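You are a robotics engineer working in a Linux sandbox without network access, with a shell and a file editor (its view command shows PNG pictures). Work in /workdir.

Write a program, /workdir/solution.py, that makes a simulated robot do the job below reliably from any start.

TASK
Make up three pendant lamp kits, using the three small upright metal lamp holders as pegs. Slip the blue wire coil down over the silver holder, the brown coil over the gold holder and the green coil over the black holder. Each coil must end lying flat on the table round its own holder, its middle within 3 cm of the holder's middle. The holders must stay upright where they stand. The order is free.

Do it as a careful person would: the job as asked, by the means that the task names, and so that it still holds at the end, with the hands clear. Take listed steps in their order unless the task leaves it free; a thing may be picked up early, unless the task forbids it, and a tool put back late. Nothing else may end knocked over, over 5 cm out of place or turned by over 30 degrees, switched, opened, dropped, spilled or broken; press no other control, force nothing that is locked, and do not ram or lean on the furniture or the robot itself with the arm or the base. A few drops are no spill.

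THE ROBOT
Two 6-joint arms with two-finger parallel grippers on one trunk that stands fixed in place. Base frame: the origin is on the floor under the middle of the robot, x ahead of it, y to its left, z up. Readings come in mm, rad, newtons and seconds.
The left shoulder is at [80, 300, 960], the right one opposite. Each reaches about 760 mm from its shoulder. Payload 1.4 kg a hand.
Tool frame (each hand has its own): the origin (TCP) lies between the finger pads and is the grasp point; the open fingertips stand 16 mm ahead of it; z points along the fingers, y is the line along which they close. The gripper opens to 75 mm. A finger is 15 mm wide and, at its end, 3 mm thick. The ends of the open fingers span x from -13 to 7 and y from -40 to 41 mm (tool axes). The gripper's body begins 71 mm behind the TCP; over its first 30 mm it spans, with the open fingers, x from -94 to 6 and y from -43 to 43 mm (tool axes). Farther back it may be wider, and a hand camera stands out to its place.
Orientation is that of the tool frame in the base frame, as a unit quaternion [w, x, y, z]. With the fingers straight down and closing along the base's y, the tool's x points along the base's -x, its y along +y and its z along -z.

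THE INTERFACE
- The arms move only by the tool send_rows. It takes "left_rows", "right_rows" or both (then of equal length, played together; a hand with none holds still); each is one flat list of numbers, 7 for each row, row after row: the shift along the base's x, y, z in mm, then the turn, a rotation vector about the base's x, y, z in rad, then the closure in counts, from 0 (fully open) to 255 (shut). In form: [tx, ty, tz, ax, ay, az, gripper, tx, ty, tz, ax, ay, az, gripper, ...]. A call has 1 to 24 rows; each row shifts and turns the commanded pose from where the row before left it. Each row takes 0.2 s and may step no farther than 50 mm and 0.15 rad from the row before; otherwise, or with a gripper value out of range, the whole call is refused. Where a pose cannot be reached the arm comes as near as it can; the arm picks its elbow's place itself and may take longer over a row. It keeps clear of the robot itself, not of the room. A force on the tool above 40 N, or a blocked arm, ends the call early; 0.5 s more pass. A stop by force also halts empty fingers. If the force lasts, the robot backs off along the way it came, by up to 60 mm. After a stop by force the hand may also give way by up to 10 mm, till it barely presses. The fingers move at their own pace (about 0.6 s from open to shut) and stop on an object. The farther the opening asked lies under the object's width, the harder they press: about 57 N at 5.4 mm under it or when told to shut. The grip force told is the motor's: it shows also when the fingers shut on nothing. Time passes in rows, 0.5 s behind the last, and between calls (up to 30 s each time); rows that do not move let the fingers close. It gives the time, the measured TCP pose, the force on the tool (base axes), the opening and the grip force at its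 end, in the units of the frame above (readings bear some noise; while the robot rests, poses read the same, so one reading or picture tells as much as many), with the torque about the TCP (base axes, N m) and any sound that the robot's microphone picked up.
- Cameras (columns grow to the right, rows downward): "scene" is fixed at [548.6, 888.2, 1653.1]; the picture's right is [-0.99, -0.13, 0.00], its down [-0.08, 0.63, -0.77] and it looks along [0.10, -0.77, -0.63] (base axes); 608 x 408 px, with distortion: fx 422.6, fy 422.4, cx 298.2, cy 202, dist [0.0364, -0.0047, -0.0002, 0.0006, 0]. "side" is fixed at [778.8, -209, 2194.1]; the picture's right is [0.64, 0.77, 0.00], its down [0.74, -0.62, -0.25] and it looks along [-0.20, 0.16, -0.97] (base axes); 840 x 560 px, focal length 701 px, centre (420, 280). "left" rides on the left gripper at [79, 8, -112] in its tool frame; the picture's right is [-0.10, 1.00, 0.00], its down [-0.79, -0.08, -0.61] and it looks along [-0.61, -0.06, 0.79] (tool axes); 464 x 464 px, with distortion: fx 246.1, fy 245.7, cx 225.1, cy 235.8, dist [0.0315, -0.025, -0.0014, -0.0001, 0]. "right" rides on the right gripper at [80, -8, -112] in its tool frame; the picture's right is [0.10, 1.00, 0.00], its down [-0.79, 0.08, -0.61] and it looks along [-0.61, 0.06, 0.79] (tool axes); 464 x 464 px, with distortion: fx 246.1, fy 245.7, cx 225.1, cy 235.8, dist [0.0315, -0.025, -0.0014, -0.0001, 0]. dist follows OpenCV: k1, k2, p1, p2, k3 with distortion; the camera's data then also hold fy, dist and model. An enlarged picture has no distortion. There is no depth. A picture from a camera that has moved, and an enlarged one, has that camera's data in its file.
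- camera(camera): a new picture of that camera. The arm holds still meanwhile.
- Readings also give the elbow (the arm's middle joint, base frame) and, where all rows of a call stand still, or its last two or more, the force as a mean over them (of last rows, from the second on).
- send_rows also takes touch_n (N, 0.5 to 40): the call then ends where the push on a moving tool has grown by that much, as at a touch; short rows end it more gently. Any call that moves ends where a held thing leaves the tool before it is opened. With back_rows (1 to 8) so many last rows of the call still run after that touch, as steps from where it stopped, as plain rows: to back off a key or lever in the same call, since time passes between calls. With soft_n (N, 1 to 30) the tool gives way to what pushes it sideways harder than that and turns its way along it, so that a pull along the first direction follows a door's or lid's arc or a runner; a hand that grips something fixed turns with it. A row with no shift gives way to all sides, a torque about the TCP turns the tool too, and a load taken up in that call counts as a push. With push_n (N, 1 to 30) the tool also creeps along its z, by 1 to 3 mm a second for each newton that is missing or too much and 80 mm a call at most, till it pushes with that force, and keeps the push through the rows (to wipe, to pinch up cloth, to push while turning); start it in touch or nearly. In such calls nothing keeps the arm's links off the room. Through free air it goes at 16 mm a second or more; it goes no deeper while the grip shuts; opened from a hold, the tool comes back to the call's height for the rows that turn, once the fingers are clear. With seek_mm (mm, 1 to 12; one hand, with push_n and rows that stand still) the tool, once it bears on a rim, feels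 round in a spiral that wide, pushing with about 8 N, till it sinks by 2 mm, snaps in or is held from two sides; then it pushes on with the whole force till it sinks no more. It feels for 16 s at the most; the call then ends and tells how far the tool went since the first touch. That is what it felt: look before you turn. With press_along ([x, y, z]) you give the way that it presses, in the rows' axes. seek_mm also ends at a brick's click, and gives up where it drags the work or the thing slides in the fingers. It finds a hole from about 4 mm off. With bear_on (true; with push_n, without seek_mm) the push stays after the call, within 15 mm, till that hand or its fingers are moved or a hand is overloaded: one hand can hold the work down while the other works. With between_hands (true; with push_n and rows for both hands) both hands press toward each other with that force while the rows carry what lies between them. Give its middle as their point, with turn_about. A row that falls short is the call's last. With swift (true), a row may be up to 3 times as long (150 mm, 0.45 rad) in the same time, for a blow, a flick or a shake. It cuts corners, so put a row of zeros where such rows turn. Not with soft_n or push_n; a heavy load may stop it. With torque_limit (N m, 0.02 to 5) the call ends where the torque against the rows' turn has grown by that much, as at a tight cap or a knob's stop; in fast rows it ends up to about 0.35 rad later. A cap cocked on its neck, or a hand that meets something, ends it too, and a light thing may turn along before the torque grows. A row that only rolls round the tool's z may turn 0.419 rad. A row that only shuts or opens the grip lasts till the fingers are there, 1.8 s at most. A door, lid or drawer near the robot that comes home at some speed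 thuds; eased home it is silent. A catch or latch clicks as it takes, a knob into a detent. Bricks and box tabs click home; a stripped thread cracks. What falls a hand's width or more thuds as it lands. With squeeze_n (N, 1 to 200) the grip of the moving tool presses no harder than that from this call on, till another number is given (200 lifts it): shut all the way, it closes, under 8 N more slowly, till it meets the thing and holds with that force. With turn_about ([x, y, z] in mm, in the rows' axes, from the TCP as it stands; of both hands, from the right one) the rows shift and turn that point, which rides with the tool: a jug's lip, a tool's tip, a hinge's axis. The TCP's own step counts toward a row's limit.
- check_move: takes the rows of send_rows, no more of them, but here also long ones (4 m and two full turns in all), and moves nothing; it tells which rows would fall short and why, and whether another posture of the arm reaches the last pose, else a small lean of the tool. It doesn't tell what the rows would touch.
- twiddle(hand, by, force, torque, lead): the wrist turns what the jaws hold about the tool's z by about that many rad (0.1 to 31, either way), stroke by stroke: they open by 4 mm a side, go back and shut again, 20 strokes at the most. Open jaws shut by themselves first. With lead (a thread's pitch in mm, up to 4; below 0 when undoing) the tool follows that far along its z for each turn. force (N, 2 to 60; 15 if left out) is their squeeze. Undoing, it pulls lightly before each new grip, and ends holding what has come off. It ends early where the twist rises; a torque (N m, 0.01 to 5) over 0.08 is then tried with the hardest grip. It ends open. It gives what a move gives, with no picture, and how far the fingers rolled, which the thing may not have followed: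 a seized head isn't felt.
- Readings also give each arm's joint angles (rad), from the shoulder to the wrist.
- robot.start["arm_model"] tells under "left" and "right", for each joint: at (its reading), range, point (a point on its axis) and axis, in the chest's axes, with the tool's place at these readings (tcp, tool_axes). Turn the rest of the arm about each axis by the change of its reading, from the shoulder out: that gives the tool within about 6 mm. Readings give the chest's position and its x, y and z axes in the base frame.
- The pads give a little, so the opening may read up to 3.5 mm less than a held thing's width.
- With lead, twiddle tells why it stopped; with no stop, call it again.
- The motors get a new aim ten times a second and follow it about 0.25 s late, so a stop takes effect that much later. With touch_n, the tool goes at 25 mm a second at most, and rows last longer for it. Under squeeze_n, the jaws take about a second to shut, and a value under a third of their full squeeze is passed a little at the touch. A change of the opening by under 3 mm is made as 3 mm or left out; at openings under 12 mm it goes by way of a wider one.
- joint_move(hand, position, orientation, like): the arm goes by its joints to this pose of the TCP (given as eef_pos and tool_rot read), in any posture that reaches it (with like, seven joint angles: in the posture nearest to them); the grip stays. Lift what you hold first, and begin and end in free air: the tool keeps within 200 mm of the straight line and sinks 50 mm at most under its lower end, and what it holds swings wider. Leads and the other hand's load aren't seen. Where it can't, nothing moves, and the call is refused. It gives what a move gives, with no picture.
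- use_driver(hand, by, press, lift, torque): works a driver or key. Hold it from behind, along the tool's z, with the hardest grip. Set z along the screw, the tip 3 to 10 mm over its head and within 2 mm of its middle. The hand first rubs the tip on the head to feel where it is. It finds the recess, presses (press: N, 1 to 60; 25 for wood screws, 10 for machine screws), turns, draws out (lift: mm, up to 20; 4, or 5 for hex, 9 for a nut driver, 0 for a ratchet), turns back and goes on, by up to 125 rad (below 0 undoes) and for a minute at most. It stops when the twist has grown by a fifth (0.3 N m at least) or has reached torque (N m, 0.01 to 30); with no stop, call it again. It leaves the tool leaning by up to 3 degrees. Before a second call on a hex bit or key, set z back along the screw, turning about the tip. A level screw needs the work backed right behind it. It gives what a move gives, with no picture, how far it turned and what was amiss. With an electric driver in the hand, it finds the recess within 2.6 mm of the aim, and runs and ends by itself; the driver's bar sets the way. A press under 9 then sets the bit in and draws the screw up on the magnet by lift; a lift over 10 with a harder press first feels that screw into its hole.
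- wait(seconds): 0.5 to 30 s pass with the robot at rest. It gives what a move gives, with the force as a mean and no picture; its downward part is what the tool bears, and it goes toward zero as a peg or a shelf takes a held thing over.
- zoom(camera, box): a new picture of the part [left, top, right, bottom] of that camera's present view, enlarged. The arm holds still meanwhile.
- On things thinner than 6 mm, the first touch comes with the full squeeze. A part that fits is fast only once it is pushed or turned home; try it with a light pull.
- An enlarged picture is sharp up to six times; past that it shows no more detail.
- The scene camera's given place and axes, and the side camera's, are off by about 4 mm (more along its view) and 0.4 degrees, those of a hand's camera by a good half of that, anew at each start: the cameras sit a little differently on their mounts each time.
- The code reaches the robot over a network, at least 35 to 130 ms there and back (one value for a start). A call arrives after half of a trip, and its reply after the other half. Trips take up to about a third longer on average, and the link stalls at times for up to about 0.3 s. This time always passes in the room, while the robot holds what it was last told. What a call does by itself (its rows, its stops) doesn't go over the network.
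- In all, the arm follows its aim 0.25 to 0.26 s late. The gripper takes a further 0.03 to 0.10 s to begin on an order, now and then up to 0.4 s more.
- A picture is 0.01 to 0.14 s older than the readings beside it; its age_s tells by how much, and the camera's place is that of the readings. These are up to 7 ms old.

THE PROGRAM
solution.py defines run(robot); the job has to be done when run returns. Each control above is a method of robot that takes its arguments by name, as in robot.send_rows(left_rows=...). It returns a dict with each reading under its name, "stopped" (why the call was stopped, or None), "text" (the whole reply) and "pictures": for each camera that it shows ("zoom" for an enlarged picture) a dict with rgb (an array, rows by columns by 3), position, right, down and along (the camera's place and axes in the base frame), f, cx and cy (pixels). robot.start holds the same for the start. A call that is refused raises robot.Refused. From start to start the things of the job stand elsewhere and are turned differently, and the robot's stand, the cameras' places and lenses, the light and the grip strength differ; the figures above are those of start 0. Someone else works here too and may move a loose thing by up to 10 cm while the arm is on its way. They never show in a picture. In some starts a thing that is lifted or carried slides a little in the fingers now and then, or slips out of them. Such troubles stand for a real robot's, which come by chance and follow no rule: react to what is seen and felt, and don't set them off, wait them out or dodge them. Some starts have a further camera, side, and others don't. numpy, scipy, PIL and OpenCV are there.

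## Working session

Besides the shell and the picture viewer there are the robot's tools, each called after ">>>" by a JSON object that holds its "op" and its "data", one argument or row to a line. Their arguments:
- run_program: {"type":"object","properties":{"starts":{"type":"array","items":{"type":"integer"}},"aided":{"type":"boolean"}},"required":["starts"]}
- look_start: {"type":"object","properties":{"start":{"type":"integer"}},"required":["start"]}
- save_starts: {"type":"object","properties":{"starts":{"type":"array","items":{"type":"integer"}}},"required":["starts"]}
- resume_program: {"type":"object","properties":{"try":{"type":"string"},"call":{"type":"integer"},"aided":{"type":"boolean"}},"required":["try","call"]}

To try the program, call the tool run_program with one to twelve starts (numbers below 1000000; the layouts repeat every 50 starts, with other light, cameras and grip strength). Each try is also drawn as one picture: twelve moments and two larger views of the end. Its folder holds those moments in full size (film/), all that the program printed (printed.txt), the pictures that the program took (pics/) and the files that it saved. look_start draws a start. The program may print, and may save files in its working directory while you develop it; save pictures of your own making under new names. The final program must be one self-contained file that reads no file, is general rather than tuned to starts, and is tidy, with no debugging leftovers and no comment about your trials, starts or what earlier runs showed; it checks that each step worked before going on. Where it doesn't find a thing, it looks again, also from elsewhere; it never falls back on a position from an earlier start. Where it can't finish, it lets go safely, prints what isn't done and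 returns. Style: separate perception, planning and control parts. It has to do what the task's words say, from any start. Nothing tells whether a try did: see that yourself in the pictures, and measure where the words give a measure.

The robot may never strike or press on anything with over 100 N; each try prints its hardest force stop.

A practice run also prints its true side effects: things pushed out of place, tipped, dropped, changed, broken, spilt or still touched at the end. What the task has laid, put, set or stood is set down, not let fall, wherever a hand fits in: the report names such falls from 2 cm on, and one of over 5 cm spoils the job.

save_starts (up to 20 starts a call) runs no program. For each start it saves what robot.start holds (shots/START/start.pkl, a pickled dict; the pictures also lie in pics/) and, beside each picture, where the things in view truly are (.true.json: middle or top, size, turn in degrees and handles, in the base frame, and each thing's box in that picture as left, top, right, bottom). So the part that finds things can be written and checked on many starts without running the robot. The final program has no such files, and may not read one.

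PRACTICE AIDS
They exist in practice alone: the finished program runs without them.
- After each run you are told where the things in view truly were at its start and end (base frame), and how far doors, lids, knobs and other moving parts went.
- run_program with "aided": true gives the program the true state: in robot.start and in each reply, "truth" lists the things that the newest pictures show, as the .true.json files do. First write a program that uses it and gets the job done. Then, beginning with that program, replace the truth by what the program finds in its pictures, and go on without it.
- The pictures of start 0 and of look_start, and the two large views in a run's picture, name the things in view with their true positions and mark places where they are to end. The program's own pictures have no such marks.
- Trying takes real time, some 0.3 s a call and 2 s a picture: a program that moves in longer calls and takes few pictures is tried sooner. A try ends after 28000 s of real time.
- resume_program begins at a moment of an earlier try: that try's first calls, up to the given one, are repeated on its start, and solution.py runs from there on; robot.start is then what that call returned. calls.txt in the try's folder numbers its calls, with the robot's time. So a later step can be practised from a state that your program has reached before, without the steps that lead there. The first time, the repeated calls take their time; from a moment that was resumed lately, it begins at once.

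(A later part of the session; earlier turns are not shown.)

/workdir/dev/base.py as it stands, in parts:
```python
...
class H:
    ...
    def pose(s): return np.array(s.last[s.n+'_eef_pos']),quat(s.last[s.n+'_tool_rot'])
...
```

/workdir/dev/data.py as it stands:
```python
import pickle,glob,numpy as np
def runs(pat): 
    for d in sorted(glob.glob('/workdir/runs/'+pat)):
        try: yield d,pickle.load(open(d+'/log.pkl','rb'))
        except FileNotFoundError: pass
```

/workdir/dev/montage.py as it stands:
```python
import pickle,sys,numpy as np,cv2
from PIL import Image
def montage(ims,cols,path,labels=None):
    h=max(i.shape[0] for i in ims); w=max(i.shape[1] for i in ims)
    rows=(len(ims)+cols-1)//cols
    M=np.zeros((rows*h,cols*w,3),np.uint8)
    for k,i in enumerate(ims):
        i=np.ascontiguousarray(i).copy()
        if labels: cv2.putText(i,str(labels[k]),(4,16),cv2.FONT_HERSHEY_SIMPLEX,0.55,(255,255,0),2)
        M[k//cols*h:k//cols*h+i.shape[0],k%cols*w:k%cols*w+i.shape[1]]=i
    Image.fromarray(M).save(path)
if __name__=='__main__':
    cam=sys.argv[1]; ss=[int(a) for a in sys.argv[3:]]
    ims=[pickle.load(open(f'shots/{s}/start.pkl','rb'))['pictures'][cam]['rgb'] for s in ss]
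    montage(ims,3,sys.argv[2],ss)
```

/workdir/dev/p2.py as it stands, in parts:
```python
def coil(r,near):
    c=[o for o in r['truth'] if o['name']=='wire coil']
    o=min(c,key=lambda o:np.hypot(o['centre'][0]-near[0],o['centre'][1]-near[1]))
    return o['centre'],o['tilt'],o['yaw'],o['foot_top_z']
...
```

View /workdir/dev/v.png

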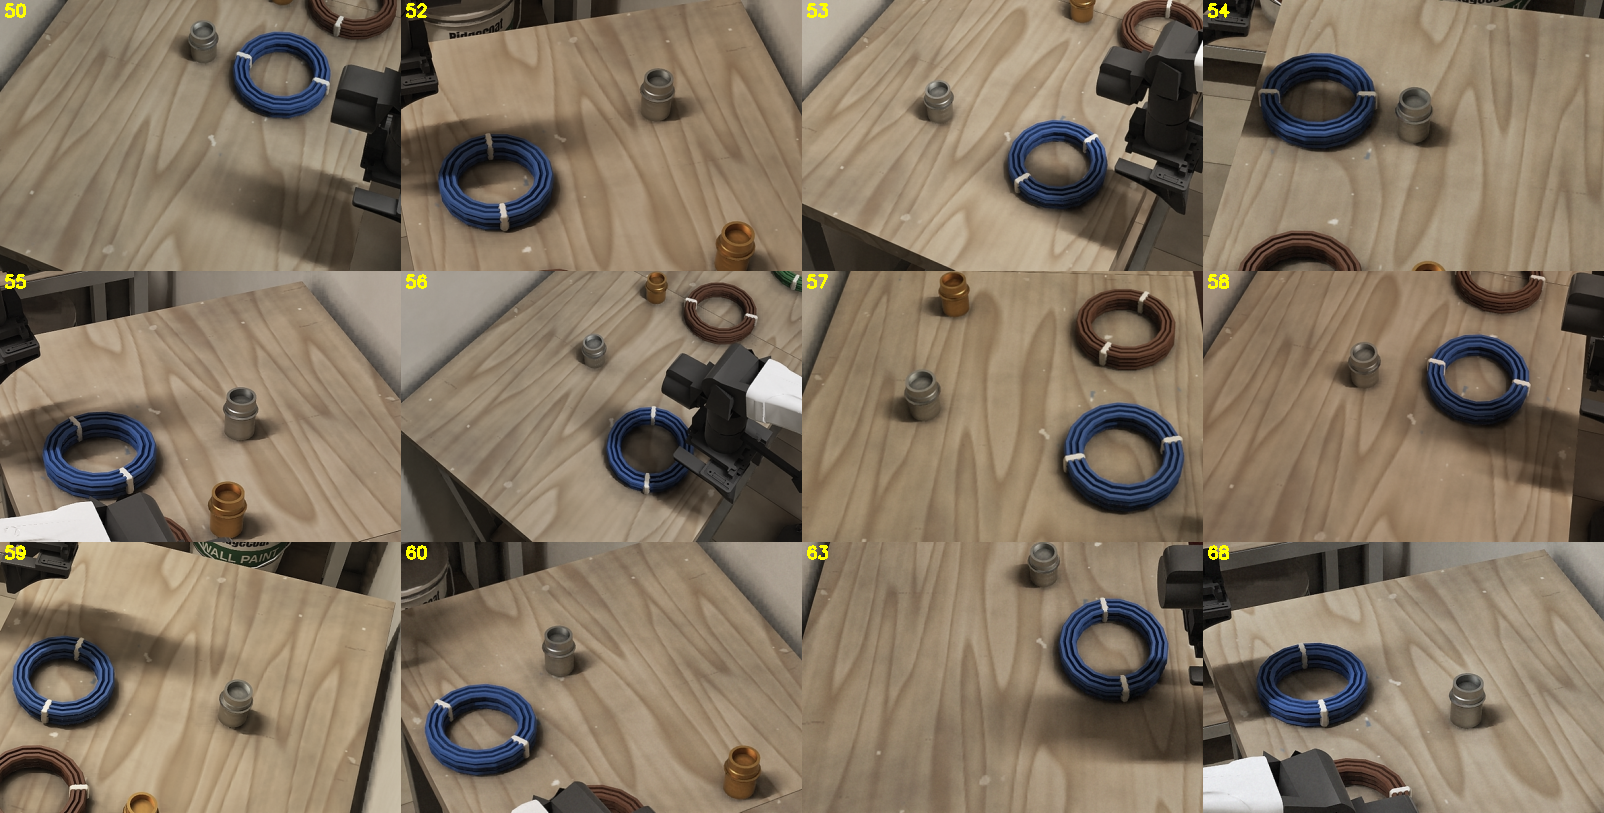

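View /workdir/dev/v2.png

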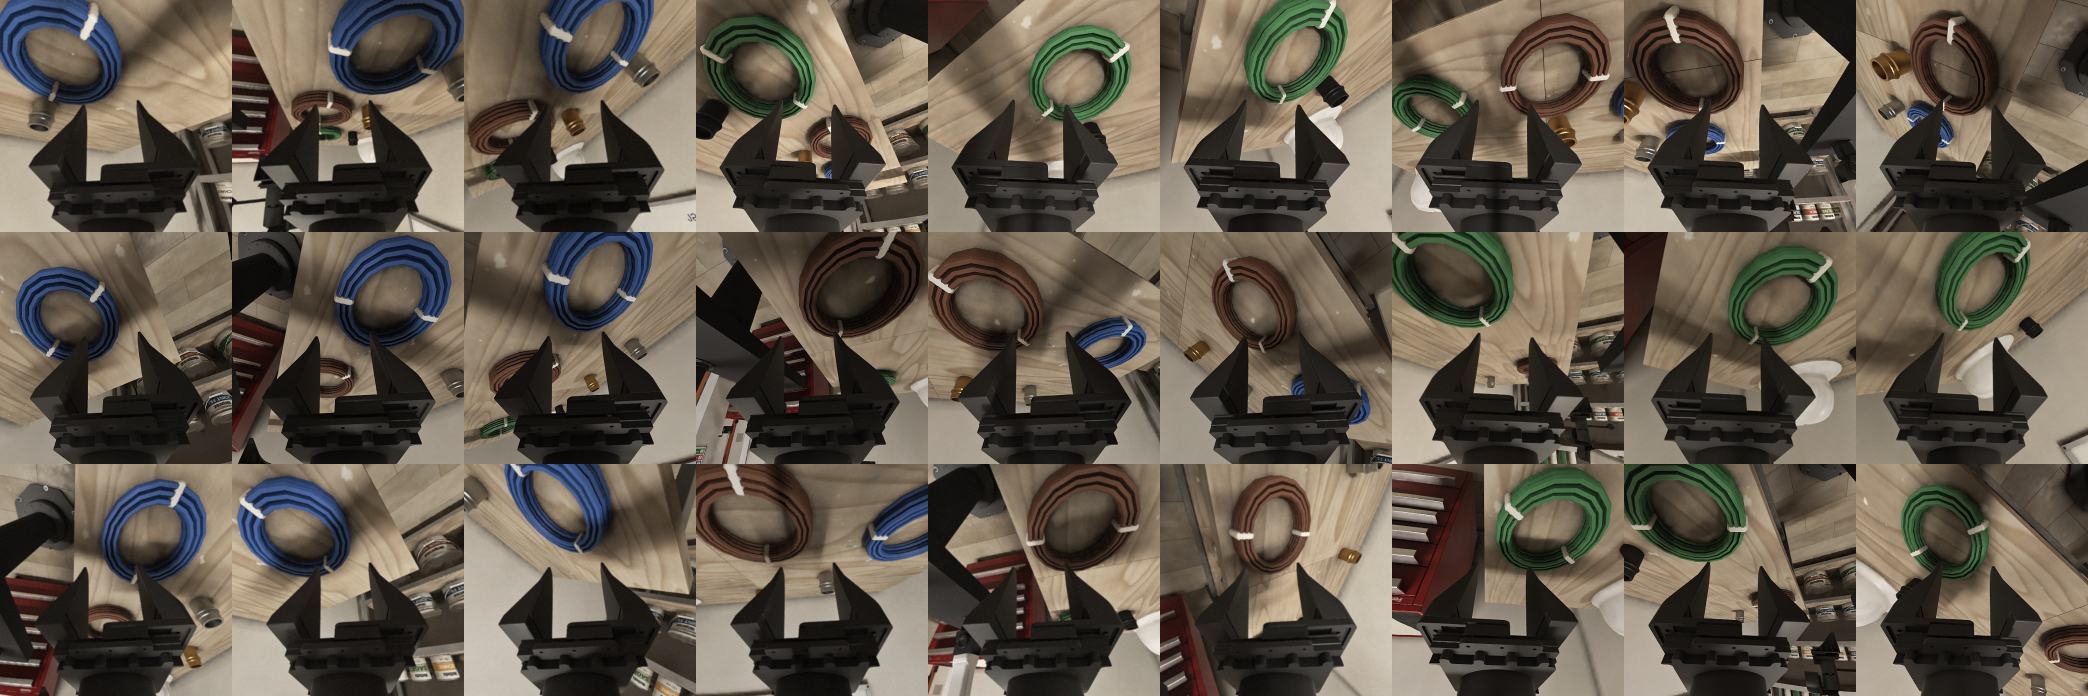

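```bash
mkdir -p /workdir/dev/src && cd /workdir/dev && cat > src/10_common.py <<'E'
"""Slip three wire coils over three lamp holders.

A coil is gripped by its wall, carried with its far side raised, hooked over
its holder and set on its near edge. Easing the fingers apart then lowers it
flat. Lengths are in mm and angles in rad, in the base frame unless noted.

Parts: geometry, perception, planning, control, the job.
"""
from dataclasses import dataclass, replace

import cv2
import numpy as np
from scipy import ndimage
from scipy.optimize import least_squares
from scipy.spatial.transform import Rotation

# =============================================================================
# Geometry
# =============================================================================

KITS = {"blue": "silver", "brown": "gold", "green": "black"}

TABLE_Z = 880.0
WORK_AREA = np.array([[300.0, -620.0], [920.0, 520.0]])

COIL_MID = 65.0          # radius of the middle of the wall
COIL_WALL = 13.0         # half the width of the wall
COIL_HALF = 14.5         # half the height
COIL_CORNER = 5.0        # rounding of the wall's section
COIL_OUTER = COIL_MID + COIL_WALL

HOLDER_RADIUS = 22.0
HOLDER_HEIGHT = 62.0

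UP = np.array([0.0, 0.0, 1.0])
DEG = np.pi / 180


def unit(v):
    return v / np.linalg.norm(v, axis=-1, keepdims=True)


def dot(a, b):
    return np.sum(a * b, axis=-1)


def level(azimuth):
    """Horizontal unit vector(s) at the given azimuth."""
    return np.stack([np.cos(azimuth), np.sin(azimuth), np.zeros_like(azimuth)], -1)


def turn(rotvec):
    return Rotation.from_rotvec(rotvec).as_matrix()


def rotvec(matrix):
    return Rotation.from_matrix(matrix).as_rotvec()


def angle_between(a, b):
    return np.arctan2(np.linalg.norm(np.cross(a, b)), a @ b)


def nearest_rotation(matrix):
    u, _, vt = np.linalg.svd(np.asarray(matrix, float))
    return u @ vt


@dataclass(frozen=True)
class Pose:
    """A rigid frame: origin p and axes R (as columns). Both may be batches."""
    p: np.ndarray
    R: np.ndarray

    def __matmul__(self, other):
        return Pose(self.point(other.p), self.R @ other.R)

    def __getitem__(self, index):
        return Pose(self.p[index], self.R[index])

    def point(self, local):
        return self.p + (self.R @ np.asarray(local, float)[..., None])[..., 0]

    def points(self, local):
        """The (n, 3) local points, placed by each pose of the batch."""
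        return self.p[..., None, :] + local @ np.swapaxes(self.R, -1, -2)

    def inverse(self):
        back = np.swapaxes(self.R, -1, -2)
        return Pose(-(back @ self.p[..., None])[..., 0], back)

    def shifted(self, offset):
        return Pose(self.p + offset, self.R)


@dataclass(frozen=True)
class Ring:
    """Where a coil is: its middle and its axis."""
    centre: np.ndarray
    normal: np.ndarray

    @staticmethod
    def lying(xy):
        return Ring(np.array([xy[0], xy[1], TABLE_Z + COIL_HALF]), UP)

    @property
    def tilt(self):
        return angle_between(self.normal, UP)

    def moved(self, pose):
        return Ring(pose.point(self.centre), pose.R @ self.normal)

    def distance(self, points):
        """Signed distance of points from the coil's surface."""
        offset = points - self.centre
        height = offset @ self.normal
        radius = np.sqrt(np.maximum(dot(offset, offset) - height ** 2, 0))
        return box_distance(np.abs(radius - COIL_MID) - COIL_WALL + COIL_CORNER,
                            np.abs(height) - COIL_HALF + COIL_CORNER) - COIL_CORNER

    def wall_points(self, count):
        """Points round the middle of the wall."""
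        across = unit(np.cross(self.normal, np.eye(3)[np.argmin(np.abs(self.normal))]))
        axes = np.array([across, np.cross(self.normal, across), self.normal])
        return self.centre + COIL_MID * level(np.arange(count) * 2 * np.pi / count) @ axes


def box_distance(a, b):
    """Signed distance from a rectangle, given the excess over its two half sizes."""
    return np.hypot(np.maximum(a, 0), np.maximum(b, 0)) + np.minimum(np.maximum(a, b), 0)


def holder_distance(foot, points):
    """Signed distance of points from the holder that stands at foot."""
    offset = points - foot
    return box_distance(np.hypot(offset[..., 0], offset[..., 1]) - HOLDER_RADIUS,
                        offset[..., 2] - HOLDER_HEIGHT)
E
cat > src/20_perception.py <<'E'


# =============================================================================
# Perception
# =============================================================================

# Colours are pairs (log red/green, log green/blue); paints are relative to the wood.
WOOD = np.array([0.13, 0.19])


class View:
    """A distortion-free picture with its camera's pose (x right, y down, z along)."""

    def __init__(self, picture, pose):
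        self.pose = pose
        self.focal = np.array([picture["f"], picture.get("fy", picture["f"])], float)
        self.middle = np.array([picture["cx"], picture["cy"]], float)
        rgb = np.ascontiguousarray(picture["rgb"])
        if np.any(picture.get("dist", 0)):
            lens = np.diag([*self.focal, 1.0])
            lens[:2, 2] = self.middle
            rgb = cv2.undistort(rgb, lens, np.asarray(picture["dist"], float))
        self.size = np.array(rgb.shape[1::-1])
        self.log = np.log(cv2.GaussianBlur(rgb.astype(np.float32), (0, 0), 0.8) + 4)
        self.light = self.log.mean(axis=2)
        colour = self.log[..., :2] - self.log[..., 1:]
        wood = self._wood_pixels(colour)
        self.tint = colour - np.median(colour[wood], axis=0)
        self.wood_light = float(np.median(self.light[wood]))

    def _wood_pixels(self, colour):
        wood = (np.abs(colour - WOOD) < [0.08, 0.09]).all(axis=2) & (self.light > 3.8)
        return wood if wood.any() else np.ones_like(wood)

    def project(self, points):
        local = (points - self.pose.p) @ self.pose.R
        depth = np.where(local[..., 2:] > 1, local[..., 2:], 1e-3)
        return local[..., :2] / depth * self.focal + self.middle

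    def rays(self, pixels):
        flat = (pixels - self.middle) / self.focal
        return unit(np.column_stack([flat, np.ones(len(flat))])) @ self.pose.R.T

    def contains(self, pixels, border=0):
        return ((pixels >= border) & (pixels <= self.size - 1 - border)).all(axis=-1)

    def pixels_per_mm(self, point):
        return self.focal[0] / max((point - self.pose.p) @ self.pose.R[:, 2], 1.0)


def sample(image, pixels):
    """The image's values at the pixels; zero outside of it."""
    flat = np.clip(pixels, -10, 1e4).astype(np.float32).reshape(-1, 2)
    padded = np.resize(flat, (-(-len(flat) // 1024), 1024, 2))
    values = cv2.remap(image.astype(np.float32), padded, None, cv2.INTER_LINEAR)
    return values.reshape(-1, *image.shape[2:])[:len(flat)].reshape(pixels.shape[:-1] + image.shape[2:])


def table_grid(area, step, z):
    x, y = np.meshgrid(*(np.arange(lo, hi + step / 2, step) for lo, hi in area.T), indexing="ij")
    return np.stack([x, y, np.full_like(x, z)], -1)


def around(point, reach):
    return np.array([point[:2] - reach, point[:2] + reach])


# ---- coils ------------------------------------------------------------------

def paint_mask(view, colour):
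    """The pixels that have the colour of this coil."""
    red, yellow = view.tint[..., 0], view.tint[..., 1]
    if colour == "blue":
        mask = (0.5 * red + 0.86 * yellow < -0.36) & (yellow < 0.7 * red)
    elif colour == "green":
        mask = (0.9 * red - 0.42 * yellow < -0.2) & (yellow > -0.12)
    else:
        mask = (red - 0.5 * np.maximum(yellow, 0) > 0.085) & (red < 0.5) & (yellow > -0.12) & (yellow < 0.22)
    return cv2.morphologyEx(mask.astype(np.uint8), cv2.MORPH_OPEN, np.ones((2, 2), np.uint8), anchor=(0, 0)) \
        if False else ndimage.binary_opening(mask, np.ones((2, 2)))


def spot_coil(view, colour, area):
    """The likeliest place of a lying coil in the area, and the share of its wall seen there."""
    step = 4.0
    margin = COIL_OUTER + 30
    grid = table_grid(area + [[-margin], [margin]], step, TABLE_Z + 1.4 * COIL_HALF)
    painted = sample(paint_mask(view, colour), view.project(grid))
    span = np.arange(-int(margin / step), int(margin / step) + 1) * step
    radius = np.hypot(*np.meshgrid(span, span))
    wall = np.abs(radius - COIL_MID) < COIL_WALL - 2
    clear = (radius < 25) | ((radius > COIL_OUTER + 16) & (radius < margin))
    kernel = wall / wall.sum() - 0.7 * clear / clear.sum()
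    inner = (slice(len(span) // 2, -(len(span) // 2)),) * 2
    score = cv2.filter2D(painted, -1, kernel.astype(np.float32))[inner]
    best = np.unravel_index(np.argmax(score), score.shape)
    return Ring.lying(grid[inner][best]), float(score[best])


def outline_rays(view, colour, guess, slack):
    """Sight rays through the edge of the coil's paint, where neither hand nor tie borders it."""
    scale = view.pixels_per_mm(guess.centre)
    groove = int(np.clip(3 * scale, 1, 7)) | 1
    mask = cv2.morphologyEx(paint_mask(view, colour).astype(np.uint8), cv2.MORPH_CLOSE,
                            cv2.getStructuringElement(cv2.MORPH_ELLIPSE, (groove, groove)))
    soft = cv2.GaussianBlur(mask.astype(np.float32), (0, 0), 1.5)
    rows, columns = np.nonzero(mask > cv2.erode(mask, cv2.getStructuringElement(cv2.MORPH_CROSS, (3, 3))))
    slope_down, slope_right = np.gradient(soft)
    outward = -unit(np.column_stack([slope_right[rows, columns], slope_down[rows, columns]]) + 1e-9)
    pixels = np.column_stack([columns, rows]) + 0.5 * outward
    beyond = pixels + 3 * outward
    keep = (view.contains(beyond, 3) & (sample(soft, beyond) < 0.15) & (sample(soft, pixels - 2 * outward) > 0.7)
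            & (sample(view.light, beyond) > view.wood_light - 1.3))
    rays = view.rays(pixels[keep])
    rays = rays[ray_misses(guess, view.pose.p, rays) < slack]
    return rays[::len(rays) // 300 + 1]


def ray_misses(ring, origin, rays):
    """By how much each ray misses the coil; negative where it passes through."""
    depths = ((ring.centre - origin) @ rays.T)[:, None] + np.linspace(-84, 84, 57)
    return ring.distance(origin + rays[:, None] * np.maximum(depths, 0)[..., None]).min(axis=1)


@dataclass(frozen=True)
class CoilFit:
    ring: Ring
    support: float      # share of the coil's circumference at which its outline was found


def fit_coil(view, colour, guess, lift_spread, tilt_spread, slack=30.0):
    """Fit the coil's solid to its outline. The spreads say how far it may rise and tilt from the guess."""
    rays = outline_rays(view, colour, guess, slack)
    if len(rays) < 25:
        return CoilFit(guess, 0.0)
    axes = unit(guess.wall_points(4)[:2] - guess.centre)

    def ring_at(x):
        return Ring(guess.centre + x[:3], unit(guess.normal + x[3:] @ axes / COIL_MID))

    def residuals(x, softness):
        misses = ray_misses(ring_at(x), view.pose.p, rays)
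        robust = misses / np.sqrt(1 + (misses / np.where(misses < 0, softness, 2 * softness)) ** 2)
        prior = [x[2] / lift_spread, *(x[3:] / COIL_MID / tilt_spread)]
        return np.concatenate([robust * np.sqrt(40 / len(rays)), prior])

    x = np.zeros(5)
    for softness in (10.0, 3.0, 1.2):
        x = least_squares(residuals, x, args=(softness,), jac=forward_jacobian(residuals, 0.2), max_nfev=20, xtol=1e-3).x
    ring = ring_at(x)
    return CoilFit(ring, outline_support(ring, view.pose.p, rays))


def forward_jacobian(function, step):
    def jacobian(x, *args):
        here = function(x, *args)
        return np.column_stack([(function(x + step * e, *args) - here) / step for e in np.eye(len(x))])
    return jacobian


def outline_support(ring, origin, rays, sectors=24):
    grazing = rays[np.abs(ray_misses(ring, origin, rays)) < 1.8]
    walls = ring.wall_points(sectors) - origin
    apart = np.linalg.norm(np.cross(grazing[:, None], walls), axis=2)
    return float(np.mean(np.bincount(apart.argmin(axis=1), minlength=sectors) >= 2))


# ---- holders ----------------------------------------------------------------

# Circles that show as edges on a holder: radius, height, and how much of each faces the camera.
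HOLDER_CIRCLES = ((21.0, 62.0, 180 * DEG), (16.5, 62.0, 180 * DEG), (24.5, 43.0, 105 * DEG), (22.0, 1.0, 85 * DEG))


def edge_field(view, blur):
    """Edge directions as doubled-angle vectors, whose length levels off with contrast."""
    log = cv2.GaussianBlur(view.log, (0, 0), blur)
    dx, dy = (cv2.Sobel(log, -1, *order) * (blur + 0.8) / 8 for order in ((1, 0), (0, 1)))
    xx, yy, xy = ((a * b).mean(axis=2) for a, b in ((dx, dx), (dy, dy), (dx, dy)))
    return np.dstack([xx - yy, 2 * xy]) / (xx + yy + 0.03 ** 2)[..., None]


def holder_edges(toward):
    """Points on a holder's edges, from its foot, and their tangents, seen from the azimuth toward."""
    points, tangents = [], []
    for radius, height, half in HOLDER_CIRCLES:
        count = round(half / (9 * DEG))
        azimuths = toward + half * (2 * np.arange(count) + 1 - count) / count
        points.append(radius * level(azimuths) + height * UP)
        tangents.append(level(azimuths + np.pi / 2))
    for side in (-1, 1):
        heights = np.linspace(4, 34, 7)[:, None]
        points.append(HOLDER_RADIUS * level(toward + side * np.pi / 2) + heights * UP)
        tangents.append(np.tile(UP, (len(heights), 1)))
    return np.concatenate(points), np.concatenate(tangents)


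def holder_scores(view, field, feet):
    """How well a holder standing at each of the feet, which lie close together, explains the edges."""
    middle = feet.reshape(-1, 3).mean(axis=0)
    toward = view.pose.p - middle
    points, tangents = holder_edges(np.arctan2(toward[1], toward[0]))
    along = unit(view.project(middle + points + tangents) - view.project(middle + points) + 1e-9)
    wanted = np.column_stack([along[:, 1] ** 2 - along[:, 0] ** 2, -2 * along[:, 0] * along[:, 1]])
    return dot(sample(field, view.project(feet[..., None, :] + points)), wanted).mean(axis=-1)


def holder_finish(view, foot):
    """Whether the holder at foot is gold, black or silver."""
    azimuths = np.linspace(0, 2 * np.pi, 24, endpoint=False)
    body = view.project(foot + np.concatenate([14 * level(azimuths) + z * UP for z in (35, 48, 60)]))
    body = body[view.contains(body)]
    ground = view.project(foot + np.concatenate([r * level(azimuths) for r in (45, 70, 100)]))
    ground = ground[view.contains(ground)]
    if not len(body) or not len(ground):
        return None
    if np.median(sample(view.tint, body)[:, 1]) > 0.14:
        return "gold"
    shade = np.median(sample(view.light, body)) - np.percentile(sample(view.light, ground), 65)
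    return "black" if shade < -1.05 else "silver"


@dataclass(frozen=True)
class HolderFit:
    foot: np.ndarray
    finish: str
    score: float


def find_holders(view, area, floor=TABLE_Z, least=0.25):
    """The holders that stand in the area, the clearest first."""
    step, block = 3.0, 40
    grid = table_grid(area, step, floor)
    scale = view.pixels_per_mm(grid.mean(axis=(0, 1)))
    field = edge_field(view, max(0.5, 0.9 * scale))
    score = np.zeros(grid.shape[:2])
    for i in range(0, grid.shape[0], block):
        for j in range(0, grid.shape[1], block):
            feet = grid[i:i + block, j:j + block]
            if view.contains(view.project(feet + 40 * UP)).any():
                score[i:i + block, j:j + block] = holder_scores(view, field, feet)
    peaks = (score == ndimage.maximum_filter(score, 15)) & (score > 0.6 * least)
    field = edge_field(view, max(0.4, 0.5 * scale))
    fits = []
    for foot in grid[peaks][np.argsort(-score[peaks])[:12]]:
        feet = table_grid(around(foot, 4.0), 0.5, floor).reshape(-1, 3)
        fine = holder_scores(view, field, feet)
        if fine.max() > least:
            foot = feet[np.argmax(fine)]
            fits.append(HolderFit(foot, holder_finish(view, foot), float(fine.max())))
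    return sorted(fits, key=lambda fit: -fit.score)
E
cat > lib.py <<'E'
import glob as _g
for _f in sorted(_g.glob('/workdir/dev/src/*.py')): exec(compile(open(_f).read(),_f,'exec'))
import pickle,time
from data import runs
from montage import montage
np.set_printoptions(precision=2,suppress=True,linewidth=200)
def campose(p): return Pose(np.array(p['position'],float),nearest_rotation(np.array([p['right'],p['down'],p['along']]).T))
def quat(q): return Rotation.from_quat([q[1],q[2],q[3],q[0]]).as_matrix()
def mkview(st,p):
    for n in('scene','side'):
        if n in st['pictures'] and np.allclose(st['pictures'][n]['position'],p['position'],atol=.2): return View(p,campose(st['pictures'][n]))
    return View(p,campose(p))
def rgb(v): return np.clip(np.exp(v.log)-4,0,255).astype(np.uint8)
def draw_ring(im,v,r,col=(255,0,0)):
    w=r.wall_points(48)-r.centre
    for rad in(COIL_MID-COIL_WALL+1.5,COIL_OUTER-1.5):
        for h in(-COIL_HALF+1.5,COIL_HALF-1.5):
            uv=v.project(r.centre+w*rad/COIL_MID+h*r.normal)
            for q in uv[v.contains(uv)]: cv2.circle(im,(int(round(q[0])),int(round(q[1]))),1,col,-1)
def draw_holder(im,v,foot,col=(255,0,0)):
    t=v.pose.p-foot; uv=v.project(foot+holder_edges(np.arctan2(t[1],t[0]))[0])
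    for q in uv[v.contains(uv)]: cv2.circle(im,(int(round(q[0])),int(round(q[1]))),1,col,-1)
def true_coils(r): return dict(zip(KITS,sorted([np.array(o['centre']) for o in r['truth'] if o['name']=='wire coil'],key=lambda c:-c[1])))
E
cat > t1.py <<'E'
from lib import *
for d,L in runs('005*'):
    st=L[0][1]; tc=true_coils(st); th=[np.array(o['centre']) for k,r in L for o in r.get('truth',[]) if o['name']=='lamp holder']
    for cam in('scene','side'):
      out=[]
      for k,r in L:
        if k=='tile_'+cam:
            v=mkview(st,r['pictures']['zoom']); t=time.time()
            for f in find_holders(v,WORK_AREA,least=0.2):
                e=min([np.linalg.norm(f.foot[:2]-h[:2]) for h in th] or [999])
                out.append(f'{f.finish and f.finish[:2]}{f.score:.2f}'+(f'/{e:.0f}' if e<40 else f'@{f.foot[0]:.0f},{f.foot[1]:.0f}'))
            out.append('|')
      print(d[-2:],cam[:2],*out,f'{time.time()-t:.1f}s')
E
python3 t1.py
```

```text
50 sc bl0.89/8 go0.76/6 go0.32@538,-309 si0.32@435,-570 bl0.31@390,-506 si0.31@472,-254 si0.30@433,-603 si0.29@406,-188 si0.29@404,-302 si0.29@626,-250 go0.28@462,-212 si0.25@390,-470 | go0.84/6 si0.74/5 bl0.32/12 go0.31@598,-12 si0.31@472,-260 si0.30@474,-21 si0.30@460,-95 si0.29@494,64 si0.29@626,-253 si0.28@674,148 bl0.26@363,-83 go0.26@464,-214 | si0.76/4 si0.30@492,64 si0.28@516,-25 si0.28@674,144 si0.27@407,354 si0.27@446,122 si0.26@562,124 si0.26@474,-21 si0.25@440,71 si0.24@530,123 si0.24/36 si0.23@605,110 | 0.3s
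50 si bl0.85/13 go0.84/10 si0.78/8 bl0.42@472,-25 go0.39@512,-240 si0.38@507,-156 si0.37@568,-99 bl0.37/22 si0.37@530,12 bl0.36@474,12 si0.36@522,-34 go0.34@526,-126 | si0.89/7 bl0.83/12 go0.82/9 go0.45@504,-236 si0.41@530,10 go0.41@520,-168 bl0.38@478,-25 go0.38@568,-137 go0.38@530,-126 si0.37@493,74 si0.37@523,-35 bl0.36@474,13 | si0.87/7 go0.81/8 bl0.72/10 go0.44@533,-126 si0.44@296,-139 si0.43@504,-239 bl0.38@478,-26 si0.38@524,-36 si0.37@474,14 si0.37@507,-158 si0.37@342,45 si0.33@658,-110 | 0.4s
52 sc bl0.82/13 si0.29@350,-363 si0.28@454,-276 si0.27@501,-302 si0.27@440,-306 bl0.27@338,-278 si0.26@382,-156 go0.24@476,-342 si0.24@390,-78 si0.23@522,-87 si0.22@407,-230 si0.22@546,-371 | go0.83/14 si0.36@494,154 si0.31@437,142 go0.31@712,-42 si0.27@443,176 si0.27@527,-42 si0.26@379,-164 si0.24@516,-89 si0.24@386,-61 si0.23@746,-50 si0.22@392,51 si0.22@478,-184 | si0.82/15 go0.75/14 si0.33@492,154 si0.32@702,244 si0.32@438,142 si0.31@448,466 si0.28@442,176 bl0.25@438,212 si0.24@450,518 si0.24@446,271 si0.22@356,146 si0.21@560,440 | 0.2s
52 si go0.85/12 bl0.80/19 go0.40@526,-129 si0.39@741,-86 si0.36@549,6 go0.35@472,-171 go0.35@516,-180 go0.34@538,-66 go0.32@450,-172 si0.32@497,202 go0.31@467,-102 si0.29@529,195 | go0.83/12 si0.78/6 bl0.72/18 si0.40@740,-79 go0.38@474,-164 si0.38@496,201 go0.36@440,-174 go0.36@528,-124 bl0.34@544,-28 si0.33@786,-75 si0.32@456,325 go0.29@528,-165 | si0.84/5 go0.81/10 bl0.67/22 si0.46@740,-77 si0.41@487,169 go0.38@528,-123 go0.38@441,-171 si0.36@550,6 bl0.35@458,327 go0.33@474,-164 si0.33@786,-77 go0.30@528,-168 | 0.4s
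53 sc bl0.90/32 go0.77/27 bl0.34@732,-168 si0.31@490,-618 go0.30@468,-274 si0.29@398,-386 si0.28/18 si0.28@390,-314 si0.26@463,-532 si0.24/39 si0.24@482,-562 si0.23@539,-221 | go0.81/27 bl0.74/33 si0.73/23 si0.33@482,-48 bl0.33@465,-266 si0.31@727,-168 go0.31@598,10 si0.30@334,110 si0.29@410,79 bl0.29@504,108 si0.26@420,-38 si0.24@422,-60 | si0.73/22 si0.36@484,-51 go0.35/28 si0.32@416,76 si0.32@528,324 si0.30@492,308 go0.29@596,12 si0.26@508,88 si0.26@335,256 si0.26@328,310 bl0.26@492,139 si0.23@366,328 | 0.3s
53 si bl0.88/14 go0.85/10 si0.40@508,-118 si0.35@480,-11 si0.32@620,-154 bl0.30@502,66 si0.29@520,-65 si0.28@766,-110 si0.26@814,-277 si0.26@788,-120 go0.25@449,-206 si0.24@457,-112 | bl0.87/14 go0.85/11 si0.76/8 si0.41@510,-108 si0.37@326,-76 si0.32@480,-17 si0.32@620,-154 si0.29@320,-103 go0.28@456,-150 si0.28@815,-280 bl0.27@388,84 si0.27@764,-106 | go0.85/10 si0.84/8 si0.33@480,-18 si0.32@539,339 si0.31@338,-72 bl0.31@502,64 si0.30@509,-111 si0.29@498,29 bl0.29@386,82 si0.29@344,-38 si0.28@322,-97 si0.26@408,178 | 0.3s
54 sc bl0.82/6 si0.29@572,-253 si0.28@317,-244 si0.28@386,-260 si0.27@362,-294 si0.27@738,-368 si0.27@785,-311 si0.26@518,-290 si0.26@534,-316 si0.25@572,-300 si0.23@690,-354 si0.21@610,-365 | go0.81/7 bl0.68/7 si0.28@552,-27 si0.27@621,-106 si0.26@509,-39 si0.25@743,170 si0.24@572,-254 si0.24@700,-52 si0.23@624,8 si0.22@630,-232 si0.21@740,26 si0.21@630,-30 | si0.72/9 si0.30@442,284 si0.29@516,288 si0.28@646,224 si0.24@512,310 si0.24@790,310 si0.24@743,170 si0.24@606,186 si0.23@690,246 si0.23@390,394 si0.22@391,259 si0.22@786,266 | 0.3s
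54 si bl0.89/7 go0.76/7 si0.31@532,-193 si0.31@416,-305 si0.30@423,-219 go0.30/31 bl0.30@368,-564 si0.29@379,-212 si0.28@368,-530 bl0.28@724,-150 si0.27@450,-496 bl0.25@746,-268 | bl0.88/7 go0.85/7 si0.59/7 si0.39@380,-208 si0.33@533,-193 bl0.32@366,-290 si0.32@417,-306 si0.31@369,-252 bl0.30@726,-146 go0.28@542,-146 bl0.28@746,-269 si0.26@422,-218 | go0.84/7 si0.77/6 si0.30@444,321 si0.28@483,310 bl0.27@352,180 si0.26@471,22 si0.26@558,35 go0.25@678,-42 bl0.23@340,10 si0.22@536,179 go0.22@663,62 si0.22@548,-2 | 0.3s
55 sc bl0.81/4 si0.31@444,-70 si0.27@429,-312 si0.26@482,-317 si0.26@335,-426 si0.25@654,-396 si0.24@342,-367 si0.24@408,-164 si0.22@691,-355 si0.22@544,-362 si0.21@335,-478 bl0.20@528,-110 | go0.77/8 si0.62/11 si0.29@392,-164 si0.28@336,-185 si0.27@453,78 si0.26@444,-70 si0.26@456,192 si0.25@452,133 si0.25@637,136 si0.24@608,92 si0.24@447,46 si0.23@578,-40 | si0.80/11 go0.76/8 bl0.29@413,196 si0.29@334,142 si0.28@452,77 si0.27@633,132 go0.26@552,-31 si0.23@462,133 si0.23@456,192 si0.23@608,90 si0.23@416,402 si0.22@540,426 | 0.3s
55 si go0.87/15 bl0.81/21 None0.50/12 go0.41@450,-196 go0.38@455,-122 go0.37@454,-147 si0.37@465,-50 si0.37@468,-78 go0.36@506,-129 go0.36@496,-196 si0.34@474,-4 go0.30@504,-62 | go0.85/14 si0.83/12 bl0.79/21 go0.44@452,-191 go0.41@496,-196 bl0.39@504,170 go0.39@455,-124 go0.37@504,-130 si0.36@468,-84 si0.36@482,340 si0.35@502,195 si0.34@465,-52 | go0.82/14 si0.82/11 bl0.72/21 go0.43@451,-193 go0.42@496,-196 bl0.42@502,163 go0.39@456,-126 si0.38@465,-52 go0.36@504,-132 si0.35@468,-12 si0.33@536,-44 si0.33@754,-92 | 0.5s
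56 sc bl0.89/4 go0.85/4 go0.33@655,33 si0.31@414,-243 bl0.30@723,-196 go0.30@427,-306 si0.28@348,-320 bl0.27@350,-390 si0.26@465,-549 si0.25@468,-230 si0.23@484,-346 | bl0.87/4 go0.85/4 si0.69/4 si0.33@414,-244 bl0.32@724,-196 bl0.31@504,188 go0.30@425,-299 go0.28@474,-212 go0.27@654,32 si0.27@547,-20 si0.27@418,162 si0.24@486,-349 | go0.78/4 si0.68/4 si0.34@504,186 si0.33@412,170 go0.33@655,33 si0.31@486,339 si0.29@346,330 si0.28@434,226 si0.27@452,193 si0.27@546,-20 si0.27@456,294 si0.25@392,210 | 0.3s
56 si bl0.85/13 go0.84/11 si0.64/8 go0.41@502,-108 go0.39@470,-224 go0.38@416,-224 go0.37@506,-73 si0.35@456,-76 go0.34@472,-139 bl0.34@566,119 go0.33@469,-190 go0.33@447,-108 | go0.84/12 bl0.81/14 si0.79/9 go0.43@416,-228 go0.41@468,-192 go0.41@502,-108 go0.41@471,-224 go0.38@508,-82 si0.35@474,-106 si0.32@728,164 si0.32@456,-75 si0.32@794,-75 | si0.81/9 go0.81/13 bl0.77/15 go0.44@416,-224 go0.42@508,-82 go0.40@502,-106 si0.40@456,-77 go0.37@471,-227 si0.34@729,162 si0.34@514,-48 bl0.32@567,137 si0.31@370,176 | 0.5s
57 sc bl0.87/11 go0.31@466,-242 go0.30@530,-294 go0.29@519,-206 si0.28@400,-496 go0.28@476,-214 si0.27@753,-165 si0.27@782,-310 si0.26@420,-168 si0.24@636,-304 si0.23@732,-290 bl0.20@348,-552 | bl0.88/11 go0.80/8 go0.34@466,-241 bl0.31@422,113 go0.29@520,-206 si0.28@477,-215 go0.28@720,122 si0.27@754,-169 si0.26@492,103 si0.26@420,-168 bl0.26/29 si0.22@636,-300 | go0.75/8 si0.70/6 si0.32@728,318 si0.31@427,112 go0.30@721,122 si0.27@496,105 si0.24@474,358 si0.22@767,317 bl0.22@514,192 si0.22@634,292 si0.22@432,344 si0.20@635,266 | 0.2s
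57 si bl0.64/22 bl0.31@512,-573 si0.31@482,-362 si0.29@619,-200 si0.29@466,-226 si0.29/29 si0.27@510,-474 si0.26@558,-460 go0.26@478,-281 si0.26@764,-121 si0.23@796,-150 si0.22@542,-512 | bl0.63/22 go0.49/19 si0.31@344,183 si0.30/31 go0.28@388,-188 go0.27@411,-164 go0.27@478,-228 si0.27@620,-199 si0.27@611,242 si0.23@796,-148 si0.22@538,-131 go0.22@494,-260 | go0.50/19 si0.32@338,187 si0.29@815,325 bl0.29@711,237 si0.28@606,327 si0.27@614,240 si0.26@780,340 go0.25@660,106 si0.24@866,202 si0.23@851,294 si0.23@668,48 si0.22@914,178 | 0.3s
58 sc bl0.92/8 go0.80/6 bl0.37@716,-288 go0.28@456,-248 si0.27@400,-266 si0.27@688,-169 si0.24@430,-529 si0.23@402,-388 si0.23@439,-391 si0.21@432,-563 si0.21@678,-337 si0.21@522,-390 | go0.84/6 bl0.75/8 si0.62/3 bl0.35@398,44 bl0.32@400,76 bl0.32@510,-26 go0.29@456,-248 si0.29@693,-170 si0.28@754,26 si0.28@394,-8 si0.28@440,-2 si0.25@452,-75 | si0.71/4 bl0.39@396,41 si0.31@440,-3 bl0.31@400,75 bl0.29@398,13 bl0.29@358,202 bl0.28@359,174 bl0.27@358,138 si0.27@400,132 si0.24@692,287 si0.23@486,-5 si0.23@360,260 | 0.2s
58 si bl0.84/8 go0.73/11 bl0.42@634,-34 si0.37@686,74 si0.36@654,115 si0.36@633,56 go0.36@441,-310 si0.36@804,-176 si0.35@440,-142 si0.34@726,68 si0.31@784,-368 si0.30@584,81 | bl0.86/9 go0.74/11 si0.43/9 bl0.41@635,-36 si0.40@777,327 si0.37@444,10 si0.36@898,418 go0.35@436,-317 si0.35@802,-178 si0.33@726,68 bl0.32@804,436 si0.31@804,308 | si0.48/10 si0.41@776,326 si0.38@428,-12 si0.38@636,-38 si0.37@420,58 si0.37@430,-160 si0.35@900,419 si0.33@724,84 bl0.32@452,22 si0.32@684,78 bl0.31@804,434 si0.30@806,311 | 0.3s
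59 sc bl0.87/10 si0.31@688,-291 si0.31@644,-368 si0.31@454,-246 si0.28@386,-288 si0.27@724,-42 si0.26@853,-42 si0.25@646,-111 si0.25@857,-1 si0.24@841,-362 si0.23@438,-280 si0.22@843,-339 | go0.78/13 si0.75/15 si0.32@710,160 si0.32@437,-50 si0.31@456,-248 si0.31@480,-34 si0.27@637,194 si0.27@555,-22 si0.27@386,130 si0.27@594,182 si0.27@724,-43 si0.24@644,-106 | si0.75/15 si0.33@456,188 go0.33/13 si0.29@711,160 si0.29/24 si0.27@465,156 bl0.27@795,480 si0.27@644,484 si0.25@638,189 bl0.25@338,376 si0.25@678,160 si0.25@594,184 | 0.2s
59 si go0.85/4 bl0.82/5 si0.55/4 go0.41@440,-168 go0.38@399,-169 go0.38@444,-126 si0.36@438,126 si0.36@431,-290 si0.35@388,-289 bl0.33@492,176 go0.33@412,-22 si0.30@429,-334 | si0.87/3 go0.86/4 bl0.79/7 si0.42@440,150 go0.42@401,-96 go0.41@446,-130 si0.40@386,-24 si0.37@428,112 go0.37@443,-163 go0.35@396,-171 si0.35@402,259 si0.34@430,-291 | si0.86/3 go0.83/6 bl0.67/4 go0.47@400,-98 si0.42@401,259 go0.39@388,-30 si0.38@396,291 si0.38@456,142 go0.38@444,-132 go0.37@440,-170 si0.37@380,-294 go0.35@396,-168 | 0.4s
60 sc bl0.82/6 si0.32@356,-206 si0.29@402,-146 si0.29@434,-276 si0.28@702,-276 si0.26@726,-321 si0.26@332,-374 si0.25@344,-125 si0.24@414,-36 bl0.23@526,-97 si0.23@308,-283 si0.20@534,-60 | bl0.82/6 go0.81/5 si0.36@306,-164 si0.30@404,-139 go0.29@664,-56 si0.28@700,-276 si0.26@726,-321 si0.26/5 si0.26@727,24 si0.25@732,-366 si0.23@550,258 si0.23@414,-36 | go0.84/5 si0.78/4 go0.28@664,-57 si0.25@553,258 si0.23@400,237 si0.23@438,180 si0.23@544,490 si0.23@592,360 si0.22@362,231 si0.22@544,454 si0.21@696,-66 | 0.2s
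60 si bl0.89/2 go0.89/1 si0.38@446,-56 go0.32@404,-97 si0.31@716,-101 si0.30@437,-244 si0.29@772,-333 si0.29@720,-58 go0.27@395,-212 si0.26@444,36 si0.26@499,45 si0.26@762,-294 | bl0.89/2 go0.89/1 si0.54/3 si0.37@446,-60 si0.32@720,-60 go0.31@404,-120 si0.31@712,-98 si0.30@522,56 si0.29@408,-48 si0.29@480,122 si0.29@772,-333 bl0.28@731,-184 | go0.87/2 si0.83/3 si0.37@446,-64 go0.34@404,-90 si0.29@522,55 si0.28@408,-45 si0.28@480,123 bl0.27@408,358 si0.26@474,160 si0.26@478,197 si0.25@490,46 si0.24@522,19 | 0.3s
63 sc bl0.89/7 go0.71/6 si0.32@475,-363 si0.32/33 si0.28@722,-289 si0.27@772,-362 si0.27@435,-112 si0.26@401,-573 si0.26@560,-368 bl0.26@351,-510 si0.26@426,-390 si0.23@637,-409 | go0.81/6 si0.78/6 go0.34@750,-31 si0.30@430,-112 si0.29@596,126 si0.29@394,-105 si0.24@404,45 si0.24@516,-68 si0.24@556,166 si0.21@384,-44 si0.21@426,-40 | si0.71/6 si0.30@596,128 si0.27@512,242 si0.25@364,99 si0.24@462,247 bl0.24@380,160 si0.24@636,184 si0.23@568,416 si0.23@556,165 si0.21@639,152 | 0.2s
63 si go0.85/24 si0.84/17 bl0.81/33 go0.51@375,-223 si0.51@487,-110 go0.48@394,-295 go0.47@402,-332 si0.46@370,-197 si0.45@438,-118 si0.44@362,-148 go0.36@412,-371 si0.33@730,-596 | go0.84/24 si0.84/17 bl0.78/35 si0.48@486,-111 si0.43@434,-104 si0.41@425,-328 si0.41@734,-584 bl0.39@538,-75 si0.37@414,-288 bl0.34@562,-82 si0.33@434,-364 si0.28@807,-185 | si0.82/18 go0.80/24 bl0.72/35 bl0.46@487,-109 go0.41@784,-148 si0.38@412,309 bl0.37@547,-78 si0.34@514,-285 si0.33@812,-194 si0.32/22 si0.32@474,280 si0.28@524,-316 | 0.4s
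68 sc bl0.80/12 si0.35@390,-296 si0.33@482,-373 si0.30@446,-367 si0.29@370,-349 si0.27@414,-48 bl0.27@514,-84 si0.27@484,-407 go0.24@766,-136 si0.22@403,-86 si0.22@465,-161 si0.21@738,-390 | go0.82/16 si0.78/20 si0.34@470,235 si0.33@512,226 si0.27@650,90 si0.27@326,-170 go0.26@772,-138 si0.26@831,-52 bl0.26@501,154 si0.25@379,-84 si0.25@416,-40 bl0.25@513,-86 | si0.78/20 si0.33@341,207 si0.30@388,200 si0.29@470,235 si0.29@389,288 bl0.29@501,154 si0.29@468,296 si0.28@511,216 bl0.26@405,490 si0.26@398,430 si0.26@654,91 si0.26@342,253 | 0.3s
68 si go0.89/10 bl0.89/13 si0.50/7 go0.37@478,-199 si0.33@485,-158 go0.31@530,-322 si0.31@660,-506 bl0.31/28 si0.30@835,-206 bl0.30@657,-319 si0.29@436,-144 go0.27@496,-312 | go0.85/11 bl0.85/14 si0.84/8 si0.35@486,-160 si0.33@660,-506 si0.33@834,-206 si0.33@688,248 go0.33@502,-210 bl0.31/28 si0.31@516,-149 go0.30@531,-324 go0.28@478,-189 | go0.86/11 si0.84/7 si0.37@330,-44 si0.33@402,220 si0.33@688,248 si0.32@540,334 si0.32@512,-152 si0.32@484,-156 si0.32@519,186 go0.31/28 si0.31@332,-11 si0.28@484,318 | 0.4s
```

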